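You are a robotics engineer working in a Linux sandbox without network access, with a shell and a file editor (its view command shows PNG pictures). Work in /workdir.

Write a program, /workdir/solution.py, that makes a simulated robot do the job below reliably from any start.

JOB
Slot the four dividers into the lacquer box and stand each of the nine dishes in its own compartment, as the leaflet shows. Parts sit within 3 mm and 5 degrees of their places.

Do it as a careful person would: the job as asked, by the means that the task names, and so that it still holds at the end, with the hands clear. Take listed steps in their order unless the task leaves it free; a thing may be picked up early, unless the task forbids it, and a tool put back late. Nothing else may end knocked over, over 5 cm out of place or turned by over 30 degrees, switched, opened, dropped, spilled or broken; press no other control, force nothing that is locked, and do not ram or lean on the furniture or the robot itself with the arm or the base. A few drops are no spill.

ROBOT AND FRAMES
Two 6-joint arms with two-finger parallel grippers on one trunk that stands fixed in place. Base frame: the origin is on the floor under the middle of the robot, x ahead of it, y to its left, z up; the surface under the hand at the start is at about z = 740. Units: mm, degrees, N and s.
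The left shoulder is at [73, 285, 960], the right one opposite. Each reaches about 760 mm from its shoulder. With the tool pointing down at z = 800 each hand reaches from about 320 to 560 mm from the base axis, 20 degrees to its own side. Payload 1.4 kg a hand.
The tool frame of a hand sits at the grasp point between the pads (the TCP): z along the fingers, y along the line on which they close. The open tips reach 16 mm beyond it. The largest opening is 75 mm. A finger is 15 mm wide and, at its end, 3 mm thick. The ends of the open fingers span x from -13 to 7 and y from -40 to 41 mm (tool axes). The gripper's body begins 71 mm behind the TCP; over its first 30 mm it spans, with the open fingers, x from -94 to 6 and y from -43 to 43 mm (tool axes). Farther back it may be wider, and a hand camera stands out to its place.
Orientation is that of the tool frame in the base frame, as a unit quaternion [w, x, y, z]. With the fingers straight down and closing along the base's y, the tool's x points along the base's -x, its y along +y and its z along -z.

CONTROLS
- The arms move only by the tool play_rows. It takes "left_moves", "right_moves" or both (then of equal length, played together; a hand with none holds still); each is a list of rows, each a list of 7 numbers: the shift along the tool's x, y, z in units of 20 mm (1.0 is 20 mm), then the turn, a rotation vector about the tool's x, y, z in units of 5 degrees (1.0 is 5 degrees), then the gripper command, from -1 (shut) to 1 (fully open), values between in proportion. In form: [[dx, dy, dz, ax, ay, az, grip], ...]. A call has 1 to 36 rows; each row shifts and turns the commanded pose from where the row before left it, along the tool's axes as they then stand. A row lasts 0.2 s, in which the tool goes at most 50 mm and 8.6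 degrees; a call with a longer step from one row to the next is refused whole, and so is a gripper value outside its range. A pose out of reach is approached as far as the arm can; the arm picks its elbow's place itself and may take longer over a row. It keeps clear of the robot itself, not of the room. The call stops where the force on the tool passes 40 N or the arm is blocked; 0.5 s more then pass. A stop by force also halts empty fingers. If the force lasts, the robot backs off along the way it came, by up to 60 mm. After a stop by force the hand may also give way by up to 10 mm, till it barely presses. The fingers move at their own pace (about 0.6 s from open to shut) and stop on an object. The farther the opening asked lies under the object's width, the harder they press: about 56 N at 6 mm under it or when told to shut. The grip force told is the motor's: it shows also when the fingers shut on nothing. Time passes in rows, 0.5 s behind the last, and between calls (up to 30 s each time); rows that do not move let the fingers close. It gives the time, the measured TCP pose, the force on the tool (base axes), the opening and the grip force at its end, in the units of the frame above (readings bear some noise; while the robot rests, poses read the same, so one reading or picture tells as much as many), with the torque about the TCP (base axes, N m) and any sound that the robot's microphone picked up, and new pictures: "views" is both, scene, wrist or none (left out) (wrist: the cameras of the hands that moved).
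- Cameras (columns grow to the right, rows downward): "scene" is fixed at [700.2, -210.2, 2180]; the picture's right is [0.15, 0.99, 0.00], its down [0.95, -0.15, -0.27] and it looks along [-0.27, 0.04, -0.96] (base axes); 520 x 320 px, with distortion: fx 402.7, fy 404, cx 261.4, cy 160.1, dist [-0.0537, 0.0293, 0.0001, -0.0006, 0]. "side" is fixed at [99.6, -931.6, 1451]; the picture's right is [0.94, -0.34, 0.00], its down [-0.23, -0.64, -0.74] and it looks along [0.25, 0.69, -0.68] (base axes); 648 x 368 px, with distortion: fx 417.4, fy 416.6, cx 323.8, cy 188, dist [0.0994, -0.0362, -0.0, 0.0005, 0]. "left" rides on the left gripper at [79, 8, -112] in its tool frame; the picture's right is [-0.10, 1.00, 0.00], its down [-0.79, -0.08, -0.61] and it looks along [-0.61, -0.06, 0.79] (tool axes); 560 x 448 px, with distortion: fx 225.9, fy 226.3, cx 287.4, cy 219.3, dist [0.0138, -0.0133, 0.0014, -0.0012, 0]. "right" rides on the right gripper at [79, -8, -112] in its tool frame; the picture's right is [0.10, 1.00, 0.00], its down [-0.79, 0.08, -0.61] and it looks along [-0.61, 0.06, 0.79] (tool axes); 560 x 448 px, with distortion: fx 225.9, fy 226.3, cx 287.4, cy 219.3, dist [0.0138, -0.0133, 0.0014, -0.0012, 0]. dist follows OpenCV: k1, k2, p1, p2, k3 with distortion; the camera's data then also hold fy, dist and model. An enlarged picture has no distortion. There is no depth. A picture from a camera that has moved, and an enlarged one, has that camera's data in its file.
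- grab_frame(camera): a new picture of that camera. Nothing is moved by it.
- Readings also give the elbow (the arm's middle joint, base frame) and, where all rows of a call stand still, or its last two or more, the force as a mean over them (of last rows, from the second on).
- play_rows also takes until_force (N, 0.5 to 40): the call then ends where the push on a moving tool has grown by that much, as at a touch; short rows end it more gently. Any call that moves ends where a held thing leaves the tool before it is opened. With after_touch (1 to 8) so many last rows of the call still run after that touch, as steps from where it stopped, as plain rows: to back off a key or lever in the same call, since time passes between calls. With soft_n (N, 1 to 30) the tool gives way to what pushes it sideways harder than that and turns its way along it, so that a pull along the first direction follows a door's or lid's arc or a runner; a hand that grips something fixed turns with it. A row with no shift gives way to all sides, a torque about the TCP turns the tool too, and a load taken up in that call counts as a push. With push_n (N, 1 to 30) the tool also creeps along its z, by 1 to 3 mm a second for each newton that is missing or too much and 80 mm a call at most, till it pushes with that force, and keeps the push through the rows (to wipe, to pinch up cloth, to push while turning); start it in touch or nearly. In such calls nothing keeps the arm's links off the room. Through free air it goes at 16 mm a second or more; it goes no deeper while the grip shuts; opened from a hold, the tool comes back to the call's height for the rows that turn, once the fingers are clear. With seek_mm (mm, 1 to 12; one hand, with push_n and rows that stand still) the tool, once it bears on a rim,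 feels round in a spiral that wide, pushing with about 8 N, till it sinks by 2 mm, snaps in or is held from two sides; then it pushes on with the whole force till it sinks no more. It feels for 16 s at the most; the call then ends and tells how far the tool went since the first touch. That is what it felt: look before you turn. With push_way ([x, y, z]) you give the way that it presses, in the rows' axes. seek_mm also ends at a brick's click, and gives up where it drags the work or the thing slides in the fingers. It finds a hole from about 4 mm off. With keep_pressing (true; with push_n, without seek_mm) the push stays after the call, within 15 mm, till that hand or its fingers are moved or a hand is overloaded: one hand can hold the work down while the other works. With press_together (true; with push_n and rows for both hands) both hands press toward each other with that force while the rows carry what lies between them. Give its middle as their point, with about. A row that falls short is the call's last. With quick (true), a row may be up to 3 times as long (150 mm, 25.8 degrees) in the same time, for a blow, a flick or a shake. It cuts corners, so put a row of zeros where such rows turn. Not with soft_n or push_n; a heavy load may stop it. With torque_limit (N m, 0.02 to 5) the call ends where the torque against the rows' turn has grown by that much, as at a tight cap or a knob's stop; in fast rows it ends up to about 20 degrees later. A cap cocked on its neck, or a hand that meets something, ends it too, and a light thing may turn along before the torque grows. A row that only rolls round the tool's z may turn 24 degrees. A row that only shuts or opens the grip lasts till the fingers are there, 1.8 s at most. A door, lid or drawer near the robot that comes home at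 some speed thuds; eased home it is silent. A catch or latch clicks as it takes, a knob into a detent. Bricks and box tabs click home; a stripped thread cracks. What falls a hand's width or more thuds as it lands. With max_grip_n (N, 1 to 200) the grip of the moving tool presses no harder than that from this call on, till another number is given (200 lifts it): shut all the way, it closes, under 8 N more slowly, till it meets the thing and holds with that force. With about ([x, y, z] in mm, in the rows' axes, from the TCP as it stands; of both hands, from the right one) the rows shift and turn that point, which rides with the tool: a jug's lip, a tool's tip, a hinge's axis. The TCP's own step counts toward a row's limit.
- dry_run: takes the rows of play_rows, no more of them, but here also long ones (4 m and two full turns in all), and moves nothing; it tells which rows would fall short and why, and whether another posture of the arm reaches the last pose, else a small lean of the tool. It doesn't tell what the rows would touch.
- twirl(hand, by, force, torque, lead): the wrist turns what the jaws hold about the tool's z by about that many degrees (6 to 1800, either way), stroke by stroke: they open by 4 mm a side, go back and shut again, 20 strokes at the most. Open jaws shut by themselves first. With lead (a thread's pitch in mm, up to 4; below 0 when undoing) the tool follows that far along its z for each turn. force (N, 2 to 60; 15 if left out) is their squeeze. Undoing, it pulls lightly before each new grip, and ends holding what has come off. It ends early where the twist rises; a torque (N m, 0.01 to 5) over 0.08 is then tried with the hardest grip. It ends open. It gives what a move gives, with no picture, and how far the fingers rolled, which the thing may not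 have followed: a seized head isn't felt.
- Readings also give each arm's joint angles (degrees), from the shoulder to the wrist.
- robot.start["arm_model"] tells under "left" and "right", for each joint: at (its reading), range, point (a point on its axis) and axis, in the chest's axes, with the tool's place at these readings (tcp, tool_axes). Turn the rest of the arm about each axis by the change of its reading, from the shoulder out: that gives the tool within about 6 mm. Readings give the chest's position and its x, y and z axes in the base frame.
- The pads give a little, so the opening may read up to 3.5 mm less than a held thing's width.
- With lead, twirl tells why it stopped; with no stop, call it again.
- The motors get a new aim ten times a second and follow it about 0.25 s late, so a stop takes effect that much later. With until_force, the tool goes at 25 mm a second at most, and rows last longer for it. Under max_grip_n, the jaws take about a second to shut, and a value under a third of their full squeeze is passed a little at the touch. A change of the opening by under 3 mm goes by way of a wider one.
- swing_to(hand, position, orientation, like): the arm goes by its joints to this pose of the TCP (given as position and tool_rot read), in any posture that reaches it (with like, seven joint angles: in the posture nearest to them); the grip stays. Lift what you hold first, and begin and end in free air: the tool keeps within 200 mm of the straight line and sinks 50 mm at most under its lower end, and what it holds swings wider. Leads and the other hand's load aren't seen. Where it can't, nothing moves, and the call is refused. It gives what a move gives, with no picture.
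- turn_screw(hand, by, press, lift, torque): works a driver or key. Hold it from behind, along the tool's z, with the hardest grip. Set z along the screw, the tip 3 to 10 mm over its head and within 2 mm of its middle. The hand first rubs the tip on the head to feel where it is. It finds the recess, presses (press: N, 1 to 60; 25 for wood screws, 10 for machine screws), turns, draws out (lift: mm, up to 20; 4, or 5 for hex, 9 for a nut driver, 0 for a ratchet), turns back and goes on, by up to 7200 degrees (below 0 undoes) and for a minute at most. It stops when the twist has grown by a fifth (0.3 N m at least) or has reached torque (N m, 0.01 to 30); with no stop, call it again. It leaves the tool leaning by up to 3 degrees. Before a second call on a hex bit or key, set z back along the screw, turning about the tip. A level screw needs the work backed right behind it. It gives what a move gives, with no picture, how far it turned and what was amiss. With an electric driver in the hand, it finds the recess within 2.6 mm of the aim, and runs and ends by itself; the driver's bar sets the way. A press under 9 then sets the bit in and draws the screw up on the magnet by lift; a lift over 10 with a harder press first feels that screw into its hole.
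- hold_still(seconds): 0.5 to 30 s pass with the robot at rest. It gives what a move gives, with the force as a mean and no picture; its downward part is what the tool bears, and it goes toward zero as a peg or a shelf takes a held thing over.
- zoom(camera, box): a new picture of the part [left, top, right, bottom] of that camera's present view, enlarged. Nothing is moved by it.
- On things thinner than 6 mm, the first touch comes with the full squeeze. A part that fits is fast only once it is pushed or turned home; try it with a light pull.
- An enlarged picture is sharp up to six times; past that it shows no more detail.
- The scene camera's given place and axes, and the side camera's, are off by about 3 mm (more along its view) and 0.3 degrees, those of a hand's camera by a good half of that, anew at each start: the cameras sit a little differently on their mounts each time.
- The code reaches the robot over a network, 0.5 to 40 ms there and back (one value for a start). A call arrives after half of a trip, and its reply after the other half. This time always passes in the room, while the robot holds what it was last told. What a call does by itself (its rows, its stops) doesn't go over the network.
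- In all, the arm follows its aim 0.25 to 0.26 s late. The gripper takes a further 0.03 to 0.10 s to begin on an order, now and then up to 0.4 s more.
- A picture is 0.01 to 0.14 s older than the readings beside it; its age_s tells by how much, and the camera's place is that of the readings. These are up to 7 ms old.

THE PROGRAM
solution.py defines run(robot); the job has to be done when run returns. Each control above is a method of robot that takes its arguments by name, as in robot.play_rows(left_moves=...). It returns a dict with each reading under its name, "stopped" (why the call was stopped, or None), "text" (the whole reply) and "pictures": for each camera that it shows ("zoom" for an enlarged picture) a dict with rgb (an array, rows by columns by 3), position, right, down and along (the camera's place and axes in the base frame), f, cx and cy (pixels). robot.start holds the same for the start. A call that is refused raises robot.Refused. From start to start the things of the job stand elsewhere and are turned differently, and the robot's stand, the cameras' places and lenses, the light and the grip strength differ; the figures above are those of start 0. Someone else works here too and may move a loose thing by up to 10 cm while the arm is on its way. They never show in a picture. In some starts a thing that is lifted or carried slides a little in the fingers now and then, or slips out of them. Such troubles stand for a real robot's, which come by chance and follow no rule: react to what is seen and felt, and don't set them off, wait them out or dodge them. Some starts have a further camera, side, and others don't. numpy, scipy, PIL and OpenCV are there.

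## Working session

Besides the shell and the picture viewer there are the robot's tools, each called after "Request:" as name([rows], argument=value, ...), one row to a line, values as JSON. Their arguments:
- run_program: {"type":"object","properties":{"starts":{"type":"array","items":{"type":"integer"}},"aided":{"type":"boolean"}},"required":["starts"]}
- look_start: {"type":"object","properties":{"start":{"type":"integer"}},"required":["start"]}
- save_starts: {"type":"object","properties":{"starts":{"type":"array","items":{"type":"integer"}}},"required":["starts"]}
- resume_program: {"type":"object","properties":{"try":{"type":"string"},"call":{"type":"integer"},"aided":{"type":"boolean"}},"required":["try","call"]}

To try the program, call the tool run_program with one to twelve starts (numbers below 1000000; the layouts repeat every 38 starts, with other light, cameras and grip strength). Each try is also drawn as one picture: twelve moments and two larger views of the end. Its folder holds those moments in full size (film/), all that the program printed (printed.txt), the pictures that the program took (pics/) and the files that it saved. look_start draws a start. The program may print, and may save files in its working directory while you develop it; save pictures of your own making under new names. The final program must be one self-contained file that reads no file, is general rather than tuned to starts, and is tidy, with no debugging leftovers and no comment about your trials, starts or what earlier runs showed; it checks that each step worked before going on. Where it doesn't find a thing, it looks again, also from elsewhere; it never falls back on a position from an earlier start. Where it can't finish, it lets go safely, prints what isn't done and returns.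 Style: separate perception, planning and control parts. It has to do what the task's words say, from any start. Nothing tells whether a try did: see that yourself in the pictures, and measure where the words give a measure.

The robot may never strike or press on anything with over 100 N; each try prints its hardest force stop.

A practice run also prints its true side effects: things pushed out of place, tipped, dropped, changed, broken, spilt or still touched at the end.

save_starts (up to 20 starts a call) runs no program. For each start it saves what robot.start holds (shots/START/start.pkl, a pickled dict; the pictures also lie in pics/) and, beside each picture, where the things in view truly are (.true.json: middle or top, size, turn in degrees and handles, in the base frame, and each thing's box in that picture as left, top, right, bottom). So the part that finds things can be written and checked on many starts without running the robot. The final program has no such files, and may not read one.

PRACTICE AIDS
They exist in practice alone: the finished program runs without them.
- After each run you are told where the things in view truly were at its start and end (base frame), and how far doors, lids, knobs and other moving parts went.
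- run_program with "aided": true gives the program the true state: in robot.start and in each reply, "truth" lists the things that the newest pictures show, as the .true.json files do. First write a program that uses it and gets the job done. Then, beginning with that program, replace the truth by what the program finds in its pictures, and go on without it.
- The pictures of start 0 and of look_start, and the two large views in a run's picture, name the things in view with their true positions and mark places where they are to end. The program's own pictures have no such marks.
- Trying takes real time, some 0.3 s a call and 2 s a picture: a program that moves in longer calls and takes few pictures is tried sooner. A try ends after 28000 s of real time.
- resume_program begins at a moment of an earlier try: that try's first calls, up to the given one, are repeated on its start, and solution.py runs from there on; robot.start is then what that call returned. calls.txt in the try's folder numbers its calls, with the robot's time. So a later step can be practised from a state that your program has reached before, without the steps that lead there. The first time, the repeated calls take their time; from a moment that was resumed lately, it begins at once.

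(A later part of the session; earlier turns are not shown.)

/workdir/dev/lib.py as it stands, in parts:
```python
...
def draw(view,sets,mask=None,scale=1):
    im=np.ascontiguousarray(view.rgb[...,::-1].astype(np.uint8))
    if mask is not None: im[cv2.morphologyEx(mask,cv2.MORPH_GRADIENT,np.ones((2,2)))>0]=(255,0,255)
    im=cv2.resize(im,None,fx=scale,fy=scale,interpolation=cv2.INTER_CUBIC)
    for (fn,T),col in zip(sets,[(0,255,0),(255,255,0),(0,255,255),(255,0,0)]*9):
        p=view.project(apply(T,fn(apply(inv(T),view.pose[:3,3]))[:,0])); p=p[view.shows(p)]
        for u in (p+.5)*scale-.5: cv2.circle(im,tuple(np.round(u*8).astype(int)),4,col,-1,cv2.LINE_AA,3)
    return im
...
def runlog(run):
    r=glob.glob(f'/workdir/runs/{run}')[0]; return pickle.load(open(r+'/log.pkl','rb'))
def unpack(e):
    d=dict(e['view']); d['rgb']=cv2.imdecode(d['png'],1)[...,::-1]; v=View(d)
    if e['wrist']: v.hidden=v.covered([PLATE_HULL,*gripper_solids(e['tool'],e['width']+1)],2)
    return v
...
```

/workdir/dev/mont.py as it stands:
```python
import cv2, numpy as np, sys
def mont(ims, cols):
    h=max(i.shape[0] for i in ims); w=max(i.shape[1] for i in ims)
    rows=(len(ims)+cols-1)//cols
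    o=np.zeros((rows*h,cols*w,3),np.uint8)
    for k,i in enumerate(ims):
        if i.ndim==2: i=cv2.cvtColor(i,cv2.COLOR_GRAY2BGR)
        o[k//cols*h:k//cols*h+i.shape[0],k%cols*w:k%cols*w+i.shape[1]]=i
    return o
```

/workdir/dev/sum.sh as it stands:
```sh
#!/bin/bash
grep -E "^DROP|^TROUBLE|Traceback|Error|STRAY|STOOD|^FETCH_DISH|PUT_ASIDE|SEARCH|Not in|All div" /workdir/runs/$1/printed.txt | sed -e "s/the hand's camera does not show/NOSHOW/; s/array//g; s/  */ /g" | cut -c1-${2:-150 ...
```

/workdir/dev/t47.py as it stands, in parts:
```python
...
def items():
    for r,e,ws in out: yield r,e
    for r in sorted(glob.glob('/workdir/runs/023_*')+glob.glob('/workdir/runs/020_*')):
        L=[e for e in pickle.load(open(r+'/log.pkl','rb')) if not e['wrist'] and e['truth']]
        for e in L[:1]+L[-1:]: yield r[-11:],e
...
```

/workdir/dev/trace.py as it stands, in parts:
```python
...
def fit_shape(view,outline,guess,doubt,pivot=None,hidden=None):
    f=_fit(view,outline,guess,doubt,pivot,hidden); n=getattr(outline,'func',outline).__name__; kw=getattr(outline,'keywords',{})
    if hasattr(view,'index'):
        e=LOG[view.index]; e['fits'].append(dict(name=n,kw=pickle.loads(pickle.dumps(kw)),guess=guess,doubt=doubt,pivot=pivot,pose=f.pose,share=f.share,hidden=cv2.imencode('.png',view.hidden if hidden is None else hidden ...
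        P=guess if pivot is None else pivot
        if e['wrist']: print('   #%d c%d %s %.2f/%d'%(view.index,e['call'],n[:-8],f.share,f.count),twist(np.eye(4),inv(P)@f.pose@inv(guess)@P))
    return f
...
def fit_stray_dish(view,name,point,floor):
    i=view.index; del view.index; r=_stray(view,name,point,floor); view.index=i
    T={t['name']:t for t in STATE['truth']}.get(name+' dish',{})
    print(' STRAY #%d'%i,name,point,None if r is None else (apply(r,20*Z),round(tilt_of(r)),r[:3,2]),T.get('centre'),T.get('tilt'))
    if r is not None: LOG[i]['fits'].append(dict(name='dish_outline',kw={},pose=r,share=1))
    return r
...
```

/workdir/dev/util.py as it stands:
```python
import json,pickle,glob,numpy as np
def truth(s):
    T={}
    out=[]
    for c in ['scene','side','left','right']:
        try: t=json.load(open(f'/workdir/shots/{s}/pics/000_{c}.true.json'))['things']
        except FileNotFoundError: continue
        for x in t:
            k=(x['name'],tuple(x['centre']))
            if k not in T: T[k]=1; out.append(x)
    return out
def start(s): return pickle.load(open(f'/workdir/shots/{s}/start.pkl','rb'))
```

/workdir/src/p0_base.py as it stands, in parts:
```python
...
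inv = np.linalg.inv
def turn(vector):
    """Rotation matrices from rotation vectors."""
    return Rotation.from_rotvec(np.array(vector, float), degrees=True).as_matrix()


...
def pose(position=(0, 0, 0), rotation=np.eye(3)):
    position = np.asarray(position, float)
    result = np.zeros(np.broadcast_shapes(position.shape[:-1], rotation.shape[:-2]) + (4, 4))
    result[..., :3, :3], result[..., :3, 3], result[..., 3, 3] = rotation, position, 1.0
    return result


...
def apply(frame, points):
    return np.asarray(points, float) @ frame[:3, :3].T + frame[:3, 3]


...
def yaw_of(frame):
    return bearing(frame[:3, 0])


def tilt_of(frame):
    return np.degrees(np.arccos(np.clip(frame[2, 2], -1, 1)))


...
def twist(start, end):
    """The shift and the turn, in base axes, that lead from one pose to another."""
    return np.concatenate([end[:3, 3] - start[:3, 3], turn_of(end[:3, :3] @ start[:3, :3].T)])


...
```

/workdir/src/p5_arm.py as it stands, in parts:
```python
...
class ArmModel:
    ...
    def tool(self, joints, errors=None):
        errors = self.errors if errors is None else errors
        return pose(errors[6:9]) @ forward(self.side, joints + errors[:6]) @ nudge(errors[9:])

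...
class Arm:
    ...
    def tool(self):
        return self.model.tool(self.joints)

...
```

View /workdir/dev/a.png

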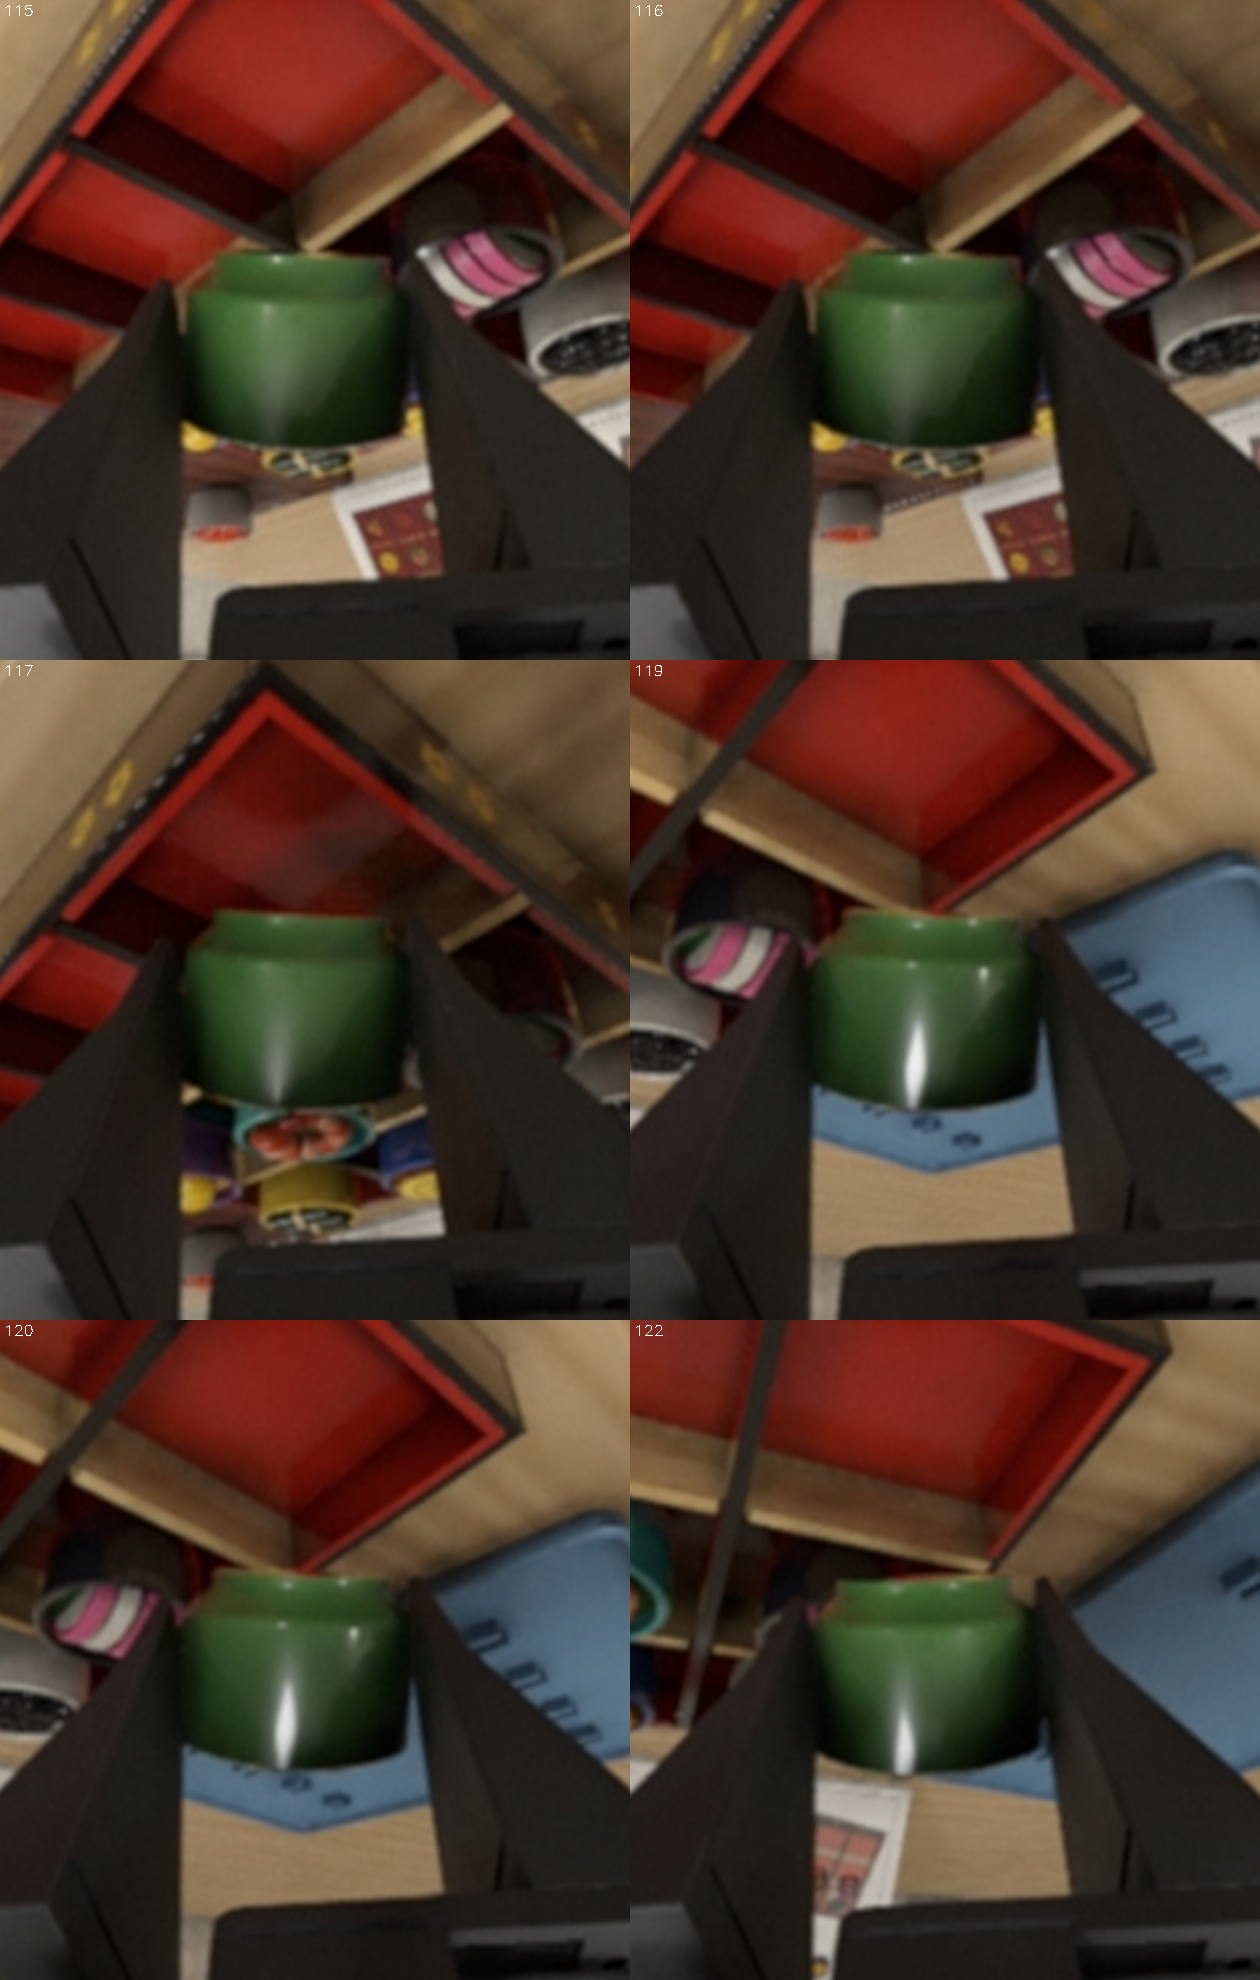

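```bash
cd /workdir && sed -n 60,162p src/p1_edges.py && cat dev/lib.py && grep -n "DISH_" src/p0_base.py && cat dev/t36.py | head -30
```

```text
LIGHTNESS, GLOW, ANY_CHANGE = np.array([0.0, 1.0, 0.0]), np.array([1.0, 0.0, 0.0]), np.zeros(3)


def edge_samples(places, along, toward, measure):
    return np.stack(np.broadcast_arrays(np.asarray(places, float), along, toward, measure), 1)


def edge_line(start, end, toward, measure, spacing=3.0):
    start, end = np.array(start, float), np.array(end, float)
    count = max(2, int(round(np.linalg.norm(end - start) / spacing)) + 1)
    return edge_samples(np.linspace(start, end, count), unit(end - start), toward, measure)


def moved_edges(frame, edges):
    result = edges.copy()
    result[:, :3] = edges[:, :3] @ frame[:3, :3].T
    result[:, 0] += frame[:3, 3]
    return result


@dataclass
class Fit:
    pose: np.ndarray
    share: float        # of the edge samples in view, the part that lies on an edge of the picture
    count: int          # edge samples in view

    def holds(self, share, count=20):
        return self.share >= share and self.count >= count


def edge_candidates(view, pixels, normals, measures, reach, hidden, keep=5):
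    """Offsets along each normal at which the picture has an edge of the right kind, and a weight for each."""
    steps = np.arange(-np.ceil(reach) - 1.5, np.ceil(reach) + 1.6, 0.5)
    across = pixels[:, None] + steps[:, None] * normals[:, None]
    beside = normals[:, None, ::-1] * [1, -1]
    profile = sum(view.colours(across + k * beside) for k in (-1, 0, 1)) / 3
    slope = profile[:, 4:] - profile[:, :-4]
    strength = np.where(measures.any(1)[:, None], np.einsum("nsc,nc->ns", slope, measures),
                        0.7 * np.linalg.norm(slope, axis=2))
    before, here, after = strength[:, :-2], strength[:, 1:-1], strength[:, 2:]
    peaks = np.where((here >= before) & (here > after) & view.shows(across[:, 3:-3], hidden), here, 0)
    offsets = steps[3:-3] + 0.25 * (before - after) / np.minimum(before - 2 * here + after, -1e-6) * (peaks > 0)
    best = np.argsort(-peaks, axis=1)[:, :keep]
    peaks = np.maximum(np.take_along_axis(peaks, best, 1) - 3, 0)
    return np.take_along_axis(offsets, best, 1), peaks / (peaks + 8)


def anneal(starts, jacobian, offsets, weights, so_far, widths):
    """Pull each start onto the candidates by soft assignment; give the best step and each sample's support.

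    Steps are in units of the guess's uncertainty, so the prior on the whole step is a unit normal.
    """
    steps = starts
    trust = min(1.0, 80 / len(jacobian))
    pairs = (jacobian[:, :, None] * jacobian[:, None]).reshape(len(jacobian), -1)
    for width in widths:
        near = weights * np.exp(-0.5 * ((offsets - (steps @ jacobian.T)[..., None]) / width) ** 2)
        near *= trust / width ** 2 / (near.sum(-1, keepdims=True) + 0.15)
        normal = (near.sum(-1) @ pairs).reshape(-1, 6, 6) + np.eye(6)
        steps = np.linalg.solve(normal, ((near * offsets).sum(-1) @ jacobian - so_far)[..., None])[..., 0]
    support = (weights * np.exp(-0.5 * ((offsets - (steps @ jacobian.T)[..., None]) / (1.5 * widths[-1])) ** 2)).max(-1)
    best = np.argmax(2 * trust * support.sum(1) - 0.5 * ((steps + so_far) ** 2).sum(1))
    return steps[best], support[best]


def fit_shape(view, outline, guess, doubt, pivot=None, hidden=None):
    """Move a shape from its guessed pose onto the picture's edges.

    outline(eye) gives the shape's edge samples as seen from eye, both in the shape's frame. doubt tells how far
    the guess may be off, as a shift and a turn along the axes of pivot (the shape's own frame by default).
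    """
    pivot = guess if pivot is None else pivot
    doubt, rest = np.asarray(doubt, float), inv(pivot) @ guess
    scatter = np.random.default_rng(0).normal(size=(48, 6)) * np.linspace(0, 1.6, 48)[:, None] ** 0.5
    state, result = np.zeros(6), Fit(guess, 0.0, 0)

    def placed(amounts):
        return pivot @ nudge(amounts * doubt) @ rest

    for spread in (1.0, 0.2, 0.0):
        frame = placed(state)
        edges = outline(apply(inv(frame), view.pose[:3, 3]))
        edges = edges[view.shows(view.project(apply(frame, edges[:, 0])), hidden)]
        if len(edges) < 6:
            return Fit(guess, 0.0, len(edges))
        places, along, toward, measures = edges.transpose(1, 0, 2)
        pixels = view.project(apply(frame, places))
        normals = unit(view.project(apply(frame, places + 0.1 * along)) - pixels)[:, ::-1] * [1, -1]
        normals *= np.sign(((view.project(apply(frame, places + 0.1 * toward)) - pixels) * normals).sum(1))[:, None]
        jacobian = np.stack([((view.project(apply(placed(state + 0.01 * axis), places)) - pixels) * normals).sum(1)
                             for axis in np.eye(6)], 1) / 0.01
        unsure = spread * np.percentile(np.linalg.norm(jacobian, axis=1), 90)
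        offsets, weights = edge_candidates(view, pixels, normals, measures, min(3 + 3 * unsure, 70), hidden)
        widths = np.geomspace(1 + 0.6 * unsure, 0.6 + 0.06 * unsure, 8 if spread else 4)
        step, support = anneal(scatter[:48 if spread else 1] * spread, jacobian, offsets, weights, state, widths)
        state = state + step
        result = Fit(placed(state), float(np.mean(support > 0.2)), len(edges))
    return result


def best_fit(view, outline, guesses, doubt):
    return max((fit_shape(view, outline, guess, doubt) for guess in guesses),
               key=lambda fit: fit.share, default=Fit(np.eye(4), 0.0, 0))
import glob,sys,pickle,json,time
sys.path.insert(0,'/workdir/dev')
from mont import mont
import util
for _f in sorted(glob.glob('/workdir/src/p*.py')): exec(compile(open(_f).read(),_f,'exec'))
np.set_printoptions(precision=2,suppress=True,linewidth=180)
def rpose(r,s):
    q=r[s+'_tool_rot']; return pose(r[s+'_position'],Rotation.from_quat(list(q[1:])+[q[0]]).as_matrix())
def draw(view,sets,mask=None,scale=1):
    im=np.ascontiguousarray(view.rgb[...,::-1].astype(np.uint8))
    if mask is not None: im[cv2.morphologyEx(mask,cv2.MORPH_GRADIENT,np.ones((2,2)))>0]=(255,0,255)
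    im=cv2.resize(im,None,fx=scale,fy=scale,interpolation=cv2.INTER_CUBIC)
    for (fn,T),col in zip(sets,[(0,255,0),(255,255,0),(0,255,255),(255,0,0)]*9):
        p=view.project(apply(T,fn(apply(inv(T),view.pose[:3,3]))[:,0])); p=p[view.shows(p)]
        for u in (p+.5)*scale-.5: cv2.circle(im,tuple(np.round(u*8).astype(int)),4,col,-1,cv2.LINE_AA,3)
    return im
def load(f):
    d=json.load(open(f[:-4]+'.json')); d['rgb']=cv2.imread(f)[...,::-1]; return d
def truths(run):
    L=pickle.load(open(run+'/log.pkl','rb')); return L
def surveys():
    import os
    for r in sorted(glob.glob('/workdir/runs/010_*')+glob.glob('/workdir/runs/008_*')):
        s=int(r.split('start')[1]); f=f'/workdir/dev/cache/mosaic{s}.pkl'
        if not os.path.exists(f):
            L=pickle.load(open(r+'/log.pkl','rb')); v=stitched(View(L['scene']),[View(t) for t in L['tiles']],3)
            os.makedirs('/workdir/dev/cache',exist_ok=True); pickle.dump(packed(v),open(f,'wb'))
        yield s,View(pickle.load(open(f,'rb'))),util.truth(s)
def packed(v):
    r,d,a,p=v.pose[:3].T
    return dict(rgb=v.rgb.clip(0,255).astype(np.uint8),position=p,right=r,down=d,along=a,f=v.focal[0],fy=v.focal[1],cx=v.centre[0],cy=v.centre[1],dist=v.distortion)
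def runlog(run):
    r=glob.glob(f'/workdir/runs/{run}')[0]; return pickle.load(open(r+'/log.pkl','rb'))
def unpack(e):
    d=dict(e['view']); d['rgb']=cv2.imdecode(d['png'],1)[...,::-1]; v=View(d)
    if e['wrist']: v.hidden=v.covered([PLATE_HULL,*gripper_solids(e['tool'],e['width']+1)],2)
    return v
def shown(e,scale=1,marks=True):
    v=unpack(e); im=draw(v,[(partial(globals()[f['name']],**f['kw']),f['pose']) for f in e['fits'][-(3 if e['wrist'] else 40):] if f['name'] in globals() and marks],None,scale); return im
wrap=lambda a,p=360.:(a+p/2)%p-p/2
36:DISH_RADIUS, DISH_MOUTH, DISH_RIM, DISH_TOP = 25.7, 22.7, 35.5, 40.0
37:DISH_HIP, DISH_FOOT = (24.3, 7.7), (19.0, 0.2)      # radius and height of the wall's lower edge and of the foot ring
38:DISH_MIDDLE = np.array([0.0, 0.0, 26.0])            # where the pads take it
39:DISH_WEIGHT = 0.8
116:    return pose(apply(dish, DISH_MIDDLE) - DISH_MIDDLE)
from lib import *
def state(run,call=None):
    S=pickle.load(open(glob.glob(f'/workdir/runs/{run}')[0]+'/saves.pkl','rb')); s=S[call or max(S)]
    lay=Layout(**s['layout']); models={}
    for k,a in s['arms'].items():
        m=ArmModel(k); vars(m).update(a['model']); m.setbacks=[]; models[k]=m
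    return lay,models
if __name__=='__main__':
    lay,models=state('023_start73',377)
    cell=lay.box@CELLS['carrot']; print(cell[:3,3],lay.dishes['carrot'][:3,3],lay.dishes['salmon roe'][:3,3],yaw_of(lay.box))
    for place in (cell,lay.dishes['carrot']):
      for s,m in models.items():
        c,st=dish_stations(m,lay,'carrot',place,DISH_GRASPS)
        print(s,[(round(np.degrees(np.arcsin(g.tool[0,2]))),g.firm,round(x,1),round(yaw_of(t.spin))) for g,x,t in zip(DISH_GRASPS,c,st) if t])
    for s,m in models.items():
      print(s)
      for lean in range(-25,16,5):
        T=np.array([pose(cell[:3,3])@hand_pose(26*Z,yaw,lean,pad=8*Z) for yaw in range(-120,121,15)])
        print(lean,' '.join('%4.0f/%-4.0f'%(a,min(b,99)) for a,b in zip(clearance(T,hand_balls(s,63),lay.solids(['carrot'])),np.maximum(strain(m,T),strain(m,pose(50*Z)@T)))))
```

```bash
cd /workdir/dev && cat > t80.py <<'EOF'
from lib import *
L=runlog('045_start131'); ims=[]
held=L[115]['held']
for i in (115,119,122,125,127):
    e=L[i]
    if not e['wrist']: continue
    v=unpack(e); tool=e['tool']; pads=tool@pose(8*Z); t=time.time()
    fits=[fit_shape(v,dish_outline,pads@pose(rotation=turn(Y*roll))@inv(pads)@tool@held,(5,0.3,5,0.3,8,0.3),pads) for roll in range(-60,61,15)]
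    print(i,time.time()-t,[(round(f.share,2),f.count) for f in fits])
    f=max(fits,key=lambda f:f.share); print('   ',twist(np.eye(4),inv(pads)@f.pose@inv(tool@held)@pads),tilt_of(f.pose),apply(inv(f.pose),pads[:3,3]))
    g=fit_stray_dish(v,'lotus root',pads[:3,3],700)
    if g is not None: print('  stray',tilt_of(g),apply(inv(g),pads[:3,3]))
    ims.append(draw(v,[(dish_outline,f.pose)]+([(dish_outline,g)] if g is not None else []),None,3)[400:850,600:1150])
cv2.imwrite('a.png',np.hstack(ims[:3]))
EOF
python3 t80.py
```

```text
115 0.23109126091003418 [(0.48, 104), (0.53, 86), (0.46, 133), (0.27, 89), (0.49, 138), (0.65, 101), (0.56, 72), (0.5, 86), (0.46, 91)]
    [ -8.83   0.1  -19.91  -0.15   9.79   0.13] 19.00025338857203 [ 6.54 -0.17  6.53]
  stray 41.26670778411221 [-5.    2.85 12.57]
119 0.21849632263183594 [(0.36, 108), (0.33, 108), (0.37, 105), (0.4, 139), (0.34, 143), (0.54, 79), (0.51, 86), (0.46, 85), (0.52, 92)]
    [-14.82  -0.17 -10.66  -0.14  16.62   0.13] 25.96556835910922 [-2.03  0.11  8.79]
  stray 42.5414086651819 [-2.14 -5.02 12.74]
122 0.19991111755371094 [(0.42, 105), (0.42, 93), (0.4, 86), (0.52, 132), (0.52, 131), (0.52, 77), (0.63, 79), (0.75, 81), (0.78, 82)]
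    [-11.66   0.66  -4.7   -0.24  36.58   0.29] 45.607424418651355 [-0.32 -0.74 14.45]
  stray 45.201688533759565 [ 0.14 -1.08 14.31]
127 0.15847373008728027 [(0.51, 81), (0.44, 106), (0.47, 88), (0.5, 109), (0.43, 121), (0.42, 109), (0.69, 77), (0.69, 80), (0.63, 68)]
    [  3.59   0.33 -22.42  -0.    36.49  -0.01] 45.4645133011096 [21.45 -0.33 22.93]
```

View /workdir/dev/a.png

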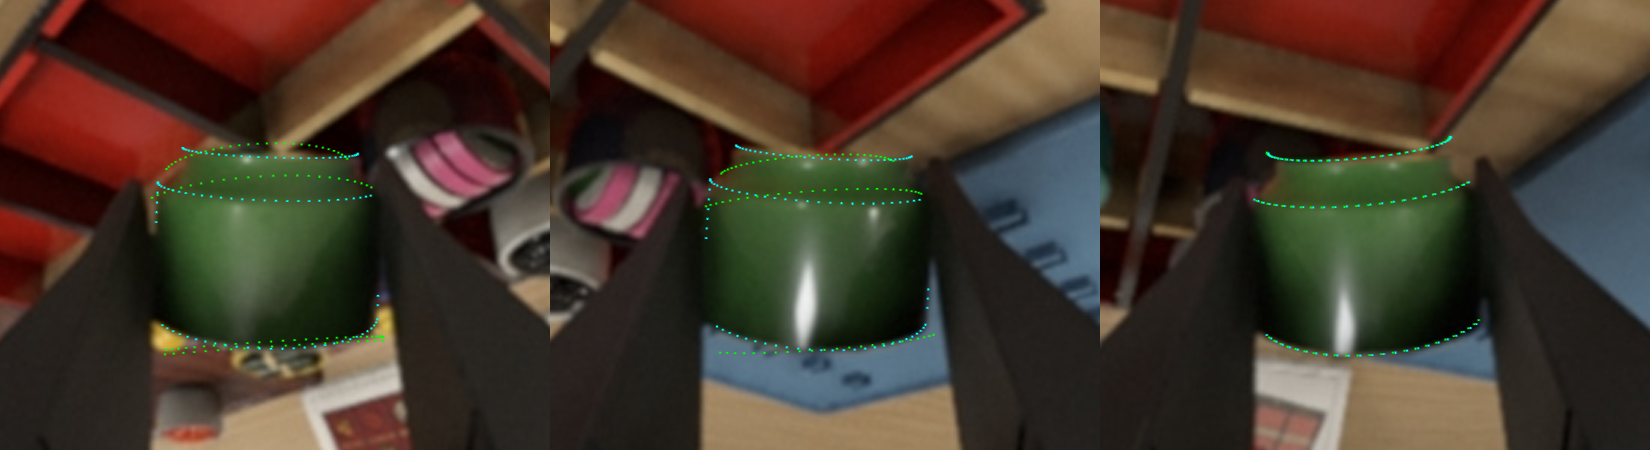

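```bash
cd /workdir && cat dev/drop2.py && dev/sum.sh 045_start134 170 | head -42
```

```text
_stand=Job.stand_dish; DROPPED=set()
def stand_dish(self,place,way):
    L,arm,name=self.layout,self.arm,self.load.name
    rng=STATE.setdefault('rng',np.random.default_rng(int(self.robot.start['pictures']['scene']['rgb'].sum())))
    if name in DROPPED or not self.load.grasp.firm or (DROPPED.add(name) or rng.random()<.55 or STATE.get('drops',0)>2): return _stand(self,place,way)
    for k in range(400):
        p=L.box@pose((*rng.uniform(-125,125,2),7))
        if min([distance(p,d) for d in L.dishes.values()])>60-k/10 and min(np.abs((inv(L.box)@p-c)[:2,3]).max() for c in CELLS.values())>17:
            (put,)=dish_stations(arm.model,L,name,raised(p,50),[self.load.grasp])[1]
            if put: break
    else: return _stand(self,place,way)
    self.travel_to(upright(raised(p,50))@put.spin@self.load.grasp.tool)
    self.release(); self.perch=None; arm.step(raised(arm.tool,25))
    STATE['drops']=STATE.get('drops',0)+1; print('DROP',name,(inv(L.box)@p)[:2,3])
    raise Trouble('dropped')
Job.stand_dish=stand_dish
MOST_IDLE_STEPS=22
TROUBLE c201 NOSHOW the box where it was [303. -32. 831.] 4.4
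PUT_ASIDE
TROUBLE c223 the black divider does not go into its slot [335. 249. 825.] 13.9
FETCH_DISH black bean c264
 STOOD black bean [ 1.21 -0.96 0.07] 0.2 
FETCH_DISH egg roll c284
 STOOD egg roll [-1.13 1.68 0.11] 0.3 
FETCH_DISH egg roll c307
 STOOD egg roll [ 0.53 -0.8 0.1 ] 0.3 
FETCH_DISH kelp roll c324
 STOOD kelp roll [ 0.54 -0.07 0.07] 0.3 
FETCH_DISH fish cake c343
 STOOD fish cake [-0.34 -1. 0.05] 0.2 
FETCH_DISH prawn c361
 STOOD prawn [ 0.05 -0.77 0.06] 0.1 
FETCH_DISH chestnut c380
 STOOD chestnut [-0.17 -0.27 0.03] 0.0 
FETCH_DISH lotus root c403
 STOOD lotus root [-0.09 -2.29 0.06] 0.1 
FETCH_DISH lotus root c426
 STOOD lotus root [0.02 0.26 0.05] 0.3 
FETCH_DISH salmon roe c450
 STOOD salmon roe [0.05 0.5 0.06] 0.1 
FETCH_DISH carrot c470
 STOOD carrot [-0.54 -1.43 0.01] 0.1 
All dividers and dishes are in their places.
```

```bash
cd /workdir && grep -n "TROUBLE c201" -B42 -A50 runs/045_start134/printed.txt | cut -c1-175 | grep -v "^.*  *$" | grep -v " box 0\.[0-4]"
```

```text
158-      step [ 0.   -0.   -0.   -0.29  0.11  0.02] miss [-0.65  0.99 -1.91 -0.5  -0.25  0.  ] F [ 3. -6.  0.]
159-      step [ 0.01  0.06  0.4  -0.09 -0.02 -0.1 ] miss [-1.7   2.99 -3.91 -0.17 -0.06 -0.11] F [-2.  1. -1.]
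160-      step [-0.01 -0.07 -0.42  0.36 -0.01  0.01] miss [-1.25  2.15 -1.61 -0.28 -0.1  -0.1 ] F [ 1. -2. -1.]
161-      step [ 0.02  0.    0.01 -0.19  0.01  0.01] miss [-0.69  1.49 -1.76 -0.43 -0.2  -0.06] F [ 3. -3. -1.]
162-      step [-0.02  0.48  0.5  -1.19 -0.3   0.  ] miss [-0.46 -0.12  1.37 -0.77 -0.04 -0.09] F [-0.  3. -0.]
163-      step [-0.41  0.51 -0.1  -0.1   0.89  0.58] miss [ 4.24 -0.49  0.27 -0.2  -0.67  0.14] F [0. 0. 0.]
164-   #53 c181 box 0.78/376 [ 0.88 -0.56  0.02 -0.02  0.21  0.02]
165-   #53 c181 box 0.78/377 [-0.32 -1.43  0.66  0.37  0.4   0.01]
166-      step [-0.11  0.81  0.6  -1.5   0.31 -0.01] miss [ 5.81 -0.53  2.1  -0.16 -1.19  0.07] F [-0.  1. -0.]
167-      step [ 1.55  0.51  0.32 -0.88 -3.79 -0.98] miss [ 3.42 -0.06  1.39 -1.82 -1.24  0.26] F [ 2. -4.  0.]
168-   #54 c184 box 0.78/319 [-1.43  0.59  0.3  -0.03 -0.11 -0.21]
169-   #54 c184 box 0.78/319 [-2.63 -0.29  0.96  0.36  0.08 -0.23]
170- INSERTED True
171-   grip 14.0 -> 14.3
172-      step [ 0.   -4.22 -5.34  9.76 -0.01 -0.1 ] miss [ 1.45  2.68 -0.17 -0.18  0.11  0.13] F [-0.  4. -1.]
173-INSPECT_BAR black c186
174-   #55 c188 box 0.86/436 [ 0.43  0.42 -0.   -0.26  0.5   0.18]
175-   #55 c188 bar 0.71/184 [ 0.22  0.03 -0.04  0.08  0.03  0.04]
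176-   #55 c188 bar 0.76/176 [ 3.95  4.5  -3.47 -2.01 -4.96 -0.36]
177-   #55 c188 bar 0.79/173 [ 1.55  2.77 -7.3  -0.8   3.07  1.6 ]
178-   #55 c188 bar 0.74/175 [ -1.63   6.96 -10.27  -3.06  -0.06   0.13]
179-FETCH_BAR black c188
180- PLAN spin 0 left lean 5 cost 1.3 firm 1 yaw 0 at [-69.   0.  17.] via None
181-   #56 c190 bar 0.96/180 [-1.5   3.82 -2.33  0.    0.08 -0.32]
182-   #57 c192 bar 0.94/191 [ 0.02 -1.4  -0.    0.    0.    0.4 ]
183-      step [-0.21  5.12  2.89 -7.84 -0.3   0.49] miss [ 0.03  0.56  0.02 -0.07  0.23 -0.09] F [ 0.  0. -0.]
184-      step [-0.11  3.97  1.41 -5.19 -0.08  0.1 ] miss [-1.1  -0.27 -0.74 -0.15  0.42 -0.1 ] F [-0. -0. -0.]
185-   #58 c195 bar 0.94/114 [-0.19  0.36 -0.    0.   -0.    0.14]
186-   grip 0 -> 4.2
187-      step [ 0.01 -2.5  -0.7   3.2   0.01 -0.  ] miss [-0.19  0.11  0.54  0.01  0.    0.01] F [-1.  1. -0.]
188-      step [ 0.07 -6.72 -3.23  9.59 -0.01 -0.01] miss [-0.13  0.15 -0.2   0.08  0.05  0.12] F [-1.  0. -1.]
189-DELIVER_BAR black c198
190-   #60 c201 bar 0.62/55 [-1.83 -1.59 -0.07 -0.27  8.63  0.12]
191-   #60 c201 bar 0.60/55 [-1.84 -1.59 -0.19 -0.26  9.02  0.11]
192-   #60 c201 bar 0.53/55 [-2.41 -1.52 -0.08 -0.01  4.93  0.03]
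193-   #60 c201 bar 0.59/56 [-1.5  -1.97 -0.1  -0.23 13.02 -0.21]
195-   #59 c200 box 0.51/447 [7.54 1.92 0.11 1.12 1.04 1.41]
197-   #59 c200 box 0.51/447 [ 9.15  1.31 -1.01 -1.28  1.41  1.1 ]
198-   #59 c200 box 0.51/447 [7.49 3.44 1.11 1.15 1.05 1.14]
200:TROUBLE c201 the hand's camera does not show the box where it was [303. -32. 831.] 4.4
201-Setback: the hand's camera does not show the box where it was
202-SURVEY #61 c214 box [ 351.17 -128.29] -0.6 bars 0 + 3 dishes 9 placed 0 leaflet True
203-DELIVER_BAR black c214
204-PUT_ASIDE
205-      step [ -0.04   7.3    3.39 -10.8    0.18  -0.51] miss [ 1.29 -0.8   7.91 -0.16  0.2  -0.47] F [-3.  0.  9.]
206-      step [-0.08  0.4  -0.66  0.32  0.1   0.3 ] miss [ 3.61 -1.1   8.01 -0.13  0.25 -0.24] F [-2.  0.  6.]
207-      step [ 0.07 -0.03  0.16 -0.3   0.1   0.19] miss [ 3.96 -0.29  7.95 -0.09  0.06  0.04] F [-2.  1.  9.]
208-      step [ 0.13 -0.06  0.06 -0.18  0.01  0.02] miss [ 4.64  0.53  8.33 -0.11 -0.12  0.2 ] F [-1. -0. 10.]
209-      step [-0.21 -0.02  0.07 -0.21  0.11 -0.01] miss [ 5.06 -0.42  8.45 -0.01 -0.29  0.01] F [ 0. -1. 10.]
210-      step [-0.08  0.11  0.1  -0.51  0.08 -0.01] miss [ 6.26 -0.78 18.16  0.03 -0.61 -0.07] F [-1.  0. 19.]
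211-   grip 14.0 -> 13.9
212-      step [-0.08 -8.56 -2.89 11.32  0.09  0.01] miss [-1.39 -0.16 -0.77 -0.06 -0.33  0.05] F [-1.  1. -0.]
213-TROUBLE c223 the black divider does not go into its slot [335. 249. 825.] 13.9
214-Setback: the black divider does not go into its slot
215-SURVEY #62 c236 box [ 351.17 -128.29] -0.6 bars 1 + 3 dishes 9 placed 0 leaflet True
216-FETCH_BAR black c236
217- PLAN spin 0 left lean -10 cost 1.9 firm 1 yaw 0 at [-69.   0.  17.] via None
218-   #63 c238 bar 0.92/176 [-1.97  4.3   0.59 -0.05  0.58 -0.71]
219-   #64 c240 bar 1.00/128 [ 0.04 -3.82 -0.   -0.    0.    1.37]
220-      step [-0.47  4.51  2.23 -6.77 -0.16  1.6 ] miss [ 1.02 -0.19 -0.31 -0.06  0.05 -0.16] F [-1. -0. -1.]
221-      step [ 0.07  3.32  1.01 -4.13 -0.01  0.19] miss [ 0.21  0.06 -1.   -0.02  0.26  0.1 ] F [ 0.  1. -0.]
222-   #65 c243 bar 1.00/87 [ 0.68 -0.48 -0.    0.    0.    0.06]
223-   grip 0 -> 4.4
224-      step [-0.02 -1.9  -0.    1.71 -0.11  0.  ] miss [-0.55 -0.4  -2.18 -0.12 -0.18  0.01] F [-0. -1. -1.]
225-      step [-0.02 -5.71 -3.1   8.61  0.11  0.09] miss [-0.89 -0.    0.44 -0.04 -0.16 -0.  ] F [ 2.  0. -1.]
226-DELIVER_BAR black c246
227-   #67 c249 bar 0.96/51 [-1.5  -0.26  0.35  0.13  4.33  0.05]
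228-   #67 c249 bar 1.00/47 [-1.6  -0.08  3.54  0.09  3.97  0.06]
229-   #67 c249 bar 0.69/62 [-1.99 -0.13  2.65  0.09 -1.21 -0.05]
230-   #67 c249 bar 0.90/39 [-4.01 -0.12  3.45 -0.02 10.44  0.05]
231-   #66 c248 box 0.94/463 [ 2.1   0.2   0.08 -0.38  0.37  0.17]
232-      step [ -2.98  -7.04  17.97 -15.4    5.12   3.42] miss [-0.72 -0.76 -1.45  0.07  0.03  0.08] F [-1.  2.  0.]
233-   #68 c251 box 0.96/328 [-0.5  -0.54  0.53  0.13 -0.17 -0.09]
234-      step [ 0.06  0.1   0.1  -0.59  0.41 -0.03] miss [ 1.38 -0.45 -0.11  0.12 -0.36 -0.  ] F [ 2. -4. -0.]
235-      step [-0.05  0.05 -0.01  0.13 -0.22  0.03] miss [ 0.05 -0.55  0.12  0.13 -0.08 -0.02] F [-0. -0.  0.]
236-   #69 c254 box 0.97/329 [-0.1   0.11 -0.16  0.01 -0.03 -0.02]
237-      step [-0.02  1.14  0.39 -1.14 -0.03  0.  ] miss [-0.34 -0.06 -1.25  0.43  0.21 -0.07] F [-3.  3. -0.]
238-      step [-0.46  0.17  0.01 -0.09  0.8   0.68] miss [ 4.14 -0.78 -0.33  1.02 -0.39  0.08] F [ 1. -2. -1.]
239-   #70 c257 box 0.95/314 [ 0.9  -0.2  -0.27 -0.04  0.04  0.06]
240-      step [-0.07  1.43  0.01 -1.2   0.32  0.01] miss [ 5.67 -0.56 -1.03  1.37 -0.55  0.06] F [ 5. -4. -0.]
241-      step [ 1.49  1.13 -0.28 -0.51 -3.7  -1.81] miss [ 2.89 -0.45 -1.77 -0.71 -0.68 -0.03] F [ 2. -3. -0.]
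242-   #71 c260 box 0.98/288 [-0.85 -0.18 -0.34  0.09  0.01 -0.15]
243- INSERTED True
244-   grip 14.0 -> 14.3
245-      step [-0.03 -4.5  -4.63  9.06  0.03 -0.1 ] miss [-0.34 -0.31  2.29  0.03 -0.06  0.13] F [-0.  1. -0.]
246-INSPECT_BAR black c262
247-   #72 c264 box 0.90/437 [ 0.76 -0.06  0.37 -0.21  0.56 -0.03]
248-   #72 c264 bar 0.71/200 [0.08 0.02 0.06 0.1  0.01 0.04]
249-   #72 c264 bar 0.80/199 [ 3.94  4.29 -3.03 -1.99 -4.87 -0.43]
250-   #72 c264 bar 0.79/189 [ 1.5   2.4  -7.5  -0.62  3.36  1.31]
```

```bash
cd /workdir/dev && cat > t81.py <<'EOF'
from lib import *
L=runlog('045_start134')
for i,e in enumerate(L[:66]):
    print(i,e['call'],e['wrist'],[(k,b[:3,3].round(),round(yaw_of(b),1)) for k,b in e['racked']]) if i and (len(e['racked'])!=len(L[i-1]['racked']) or not e['wrist'] or not L[i-1]['wrist']) else 0
idx=[i for i,e in enumerate(L) if not e['wrist']][1:4]
cv2.imwrite('a.png',np.hstack([unpack(L[i]).rgb[200:760,500:1250,::-1].astype(np.uint8) for i in idx]))
EOF
python3 t81.py
```

```text
1 20 True [('plain', array([405., 215., 744.]), np.float64(-3.6)), ('plain', array([398., 116., 744.]), np.float64(-3.6)), ('black', array([407., 265., 744.]), np.float64(-3.7)), ('black', array([401., 166., 744.]), np.float64(-3.6))]
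17 66 False [('plain', array([405., 215., 744.]), np.float64(-3.6)), ('plain', array([398., 116., 744.]), np.float64(-3.6)), ('black', array([407., 265., 744.]), np.float64(-3.7)), ('black', array([401., 166., 744.]), np.float64(-3.6))]
18 68 True [('plain', array([405., 215., 744.]), np.float64(-3.6)), ('plain', array([398., 116., 744.]), np.float64(-3.6)), ('black', array([407., 265., 744.]), np.float64(-3.7)), ('black', array([401., 166., 744.]), np.float64(-3.6))]
21 78 True [('plain', array([405., 215., 744.]), np.float64(-3.6)), ('black', array([407., 265., 744.]), np.float64(-3.7)), ('black', array([401., 166., 744.]), np.float64(-3.6))]
32 109 True [('black', array([407., 265., 744.]), np.float64(-3.7)), ('black', array([401., 166., 744.]), np.float64(-3.6))]
48 160 True [('black', array([407., 265., 744.]), np.float64(-3.7))]
59 200 True []
61 214 False []
62 236 False []
63 238 True [('black', array([412., 242., 744.]), np.float64(-4.2))]
```

View /workdir/dev/a.png

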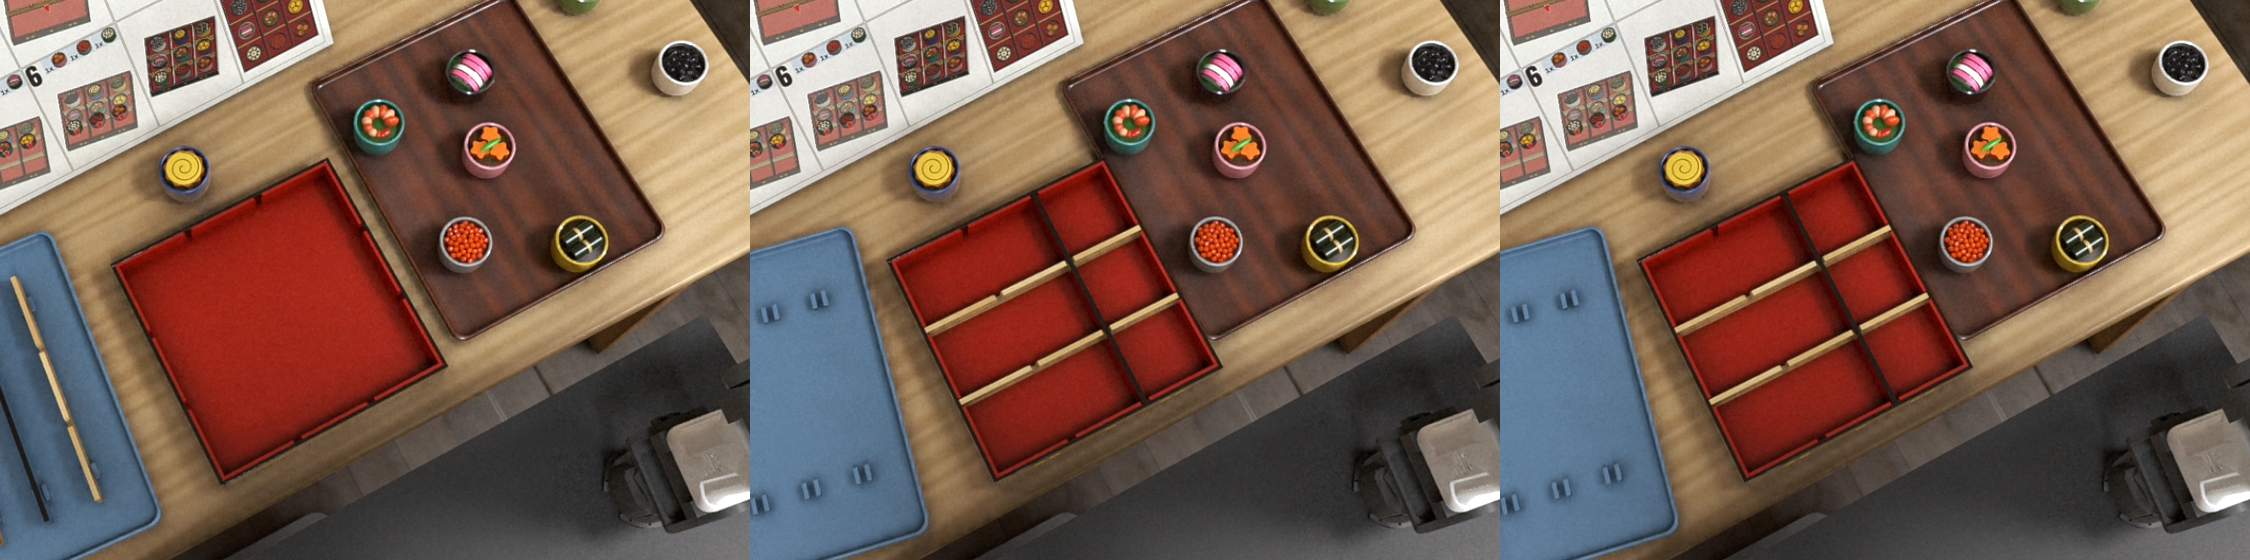

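```bash
cd /workdir/dev && cat > t82.py <<'EOF'
import glob,re,numpy as np,collections
rows=[]
for r in sorted(glob.glob('/workdir/runs/0[234]*')):
    if int(r.split('/')[-1][:3])<23: continue
    try: T=open(r+'/printed.txt').read().split('\n')
    except: continue
    plan=None
    for i,l in enumerate(T):
        if l.startswith('FETCH_BAR'):
            ps=[]
            for m in T[i+1:i+4]:
                g=re.search(r'(left|right) lean (-?\d+) cost ([\d.]+).*at \[ *(-?\d+)',m)
                if g: ps.append((float(g[3]),g[1],int(g[2]),int(g[4])))
            plan=min(ps) if ps else None; kind=l.split()[1]
        if l.startswith('   grip 0'): w=float(l.split()[-1])
        if l.startswith('DELIVER_BAR') and plan:
            fs=[]
            for m in T[i+1:i+5]:
                g=re.search(r'bar ([\d.]+)/(\d+) \[(.*)\]',m)
                if g: fs.append((float(g[1]),[float(x) for x in g[3].split()]))
            if fs:
                b=max(f[0] for f in fs); f=next(f for f in fs if f[0]>b-.05)
                rows.append((r.split('/')[-1],kind,plan[1],plan[2],plan[3],w,f[0],f[1][4]))
            plan=None
print(len(rows))
by=collections.defaultdict(list)
for r in rows: by[r[4]].append(r[7])
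for k,v in sorted(by.items()): print(k,len(v),np.percentile(v,[0,10,50,90,100]).round(1))
for r in rows:
    if abs(r[7])>3: print(r)
EOF
python3 t82.py
```

```text
399
-69 200 [-6.4 -0.1  0.5  3.7  8.6]
-62 44 [-0.2  0.1  0.5  1.1  4.9]
-55 155 [-8.2 -6.1  0.4  0.9  4.9]
('023_start42', 'black', 'left', -15, -69, 4.3, 1.0, 3.8)
('023_start42', 'black', 'left', -10, -69, 4.3, 1.0, 3.65)
('023_start46', 'plain', 'left', -5, -55, 4.3, 0.99, -6.46)
('023_start56', 'black', 'left', 5, -69, 4.2, 1.0, 4.74)
('023_start65', 'plain', 'left', -5, -55, 4.2, 0.97, -5.84)
('023_start73', 'black', 'left', -15, -69, 4.3, 1.0, 4.84)
('023_start73', 'black', 'left', -15, -69, 4.3, 1.0, 4.64)
('024_start39', 'plain', 'left', -5, -55, 4.5, 1.0, -6.25)
('024_start42', 'plain', 'left', -5, -55, 4.2, 1.0, -6.24)
('024_start42', 'black', 'left', -15, -69, 4.3, 1.0, 4.28)
('024_start46', 'plain', 'left', -5, -55, 4.3, 1.0, -6.2)
('025_start39', 'plain', 'left', -5, -55, 4.2, 1.0, -6.18)
('025_start42', 'black', 'left', -15, -69, 4.5, 1.0, 4.06)
('025_start42', 'black', 'left', -10, -69, 4.3, 1.0, 3.01)
('026_start45', 'plain', 'left', -5, -55, 4.2, 0.98, -6.49)
('026_start53', 'black', 'left', -5, -69, 4.4, 0.87, -5.83)
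('026_start56', 'plain', 'left', -5, -55, 4.2, 1.0, 4.74)
('026_start73', 'plain', 'left', -5, -55, 4.3, 0.99, -6.07)
('026_start73', 'black', 'left', -15, -69, 4.3, 1.0, 5.25)
('026_start73', 'black', 'left', -15, -69, 4.3, 1.0, 4.19)
('027_start50', 'black', 'left', 5, -69, 4.2, 1.0, -6.45)
('027_start50', 'black', 'left', 5, -69, 4.2, 1.0, -6.03)
('027_start73', 'black', 'left', -15, -69, 4.3, 1.0, 5.35)
('027_start73', 'black', 'left', -15, -69, 4.3, 1.0, 4.94)
('028_start48', 'black', 'left', 10, -69, 4.3, 1.0, 4.12)
('028_start53', 'plain', 'left', -5, -55, 4.4, 0.98, -6.3)
('028_start59', 'black', 'left', -15, -69, 4.3, 1.0, 3.65)
('028_start59', 'black', 'left', -15, -69, 4.1, 1.0, 3.98)
('028_start61', 'plain', 'left', -5, -55, 4.3, 0.99, -6.43)
('028_start67', 'plain', 'left', -5, -55, 4.5, 1.0, -6.08)
('028_start67', 'black', 'left', -10, -69, 4.2, 1.0, 4.61)
('028_start67', 'black', 'left', -10, -69, 4.2, 1.0, 4.02)
('028_start69', 'black', 'left', -15, -69, 4.2, 1.0, 3.75)
('028_start69', 'black', 'left', -15, -69, 4.2, 1.0, 4.13)
('034_start49', 'plain', 'left', -5, -55, 4.3, 1.0, 4.62)
('034_start49', 'plain', 'left', -5, -55, 4.3, 0.99, -6.38)
('034_start63', 'plain', 'left', -5, -55, 4.2, 1.0, -6.23)
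('034_start64', 'plain', 'left', -5, -55, 4.2, 1.0, 4.6)
('034_start68', 'plain', 'left', 0, -55, 4.2, 1.0, 4.02)
('034_start83', 'plain', 'left', 0, -55, 4.2, 1.0, 4.88)
('034_start88', 'plain', 'right', 5, -62, 4.1, 1.0, 4.94)
('035_start118', 'black', 'left', -15, -69, 4.3, 1.0, 4.36)
('035_start119', 'plain', 'left', -5, -55, 4.2, 0.99, -6.4)
('035_start124', 'black', 'left', 10, -69, 4.1, 1.0, 6.88)
('035_start125', 'plain', 'left', -5, -55, 4.2, 1.0, -6.22)
('035_start125', 'plain', 'left', -5, -55, 4.2, 1.0, -8.2)
('043_start50', 'plain', 'left', -5, -55, 4.1, 1.0, -3.9)
('043_start50', 'black', 'left', 5, -69, 4.2, 1.0, -5.81)
('044_start34', 'plain', 'left', 30, -62, 4.1, 1.0, 3.04)
('045_start127', 'plain', 'left', -5, -55, 4.0, 1.0, -6.25)
('045_start127', 'black', 'left', -15, -69, 4.3, 1.0, 3.48)
('045_start132', 'plain', 'left', 0, -55, 4.0, 1.0, 4.5)
('045_start133', 'plain', 'left', -5, -55, 4.3, 1.0, -6.32)
('045_start133', 'black', 'left', 5, -69, 4.1, 1.0, 3.53)
('045_start133', 'black', 'left', 5, -69, 4.1, 1.0, -5.86)
('045_start134', 'black', 'left', 5, -69, 4.2, 0.62, 8.63)
('045_start134', 'black', 'left', -10, -69, 4.4, 0.96, 4.33)
```

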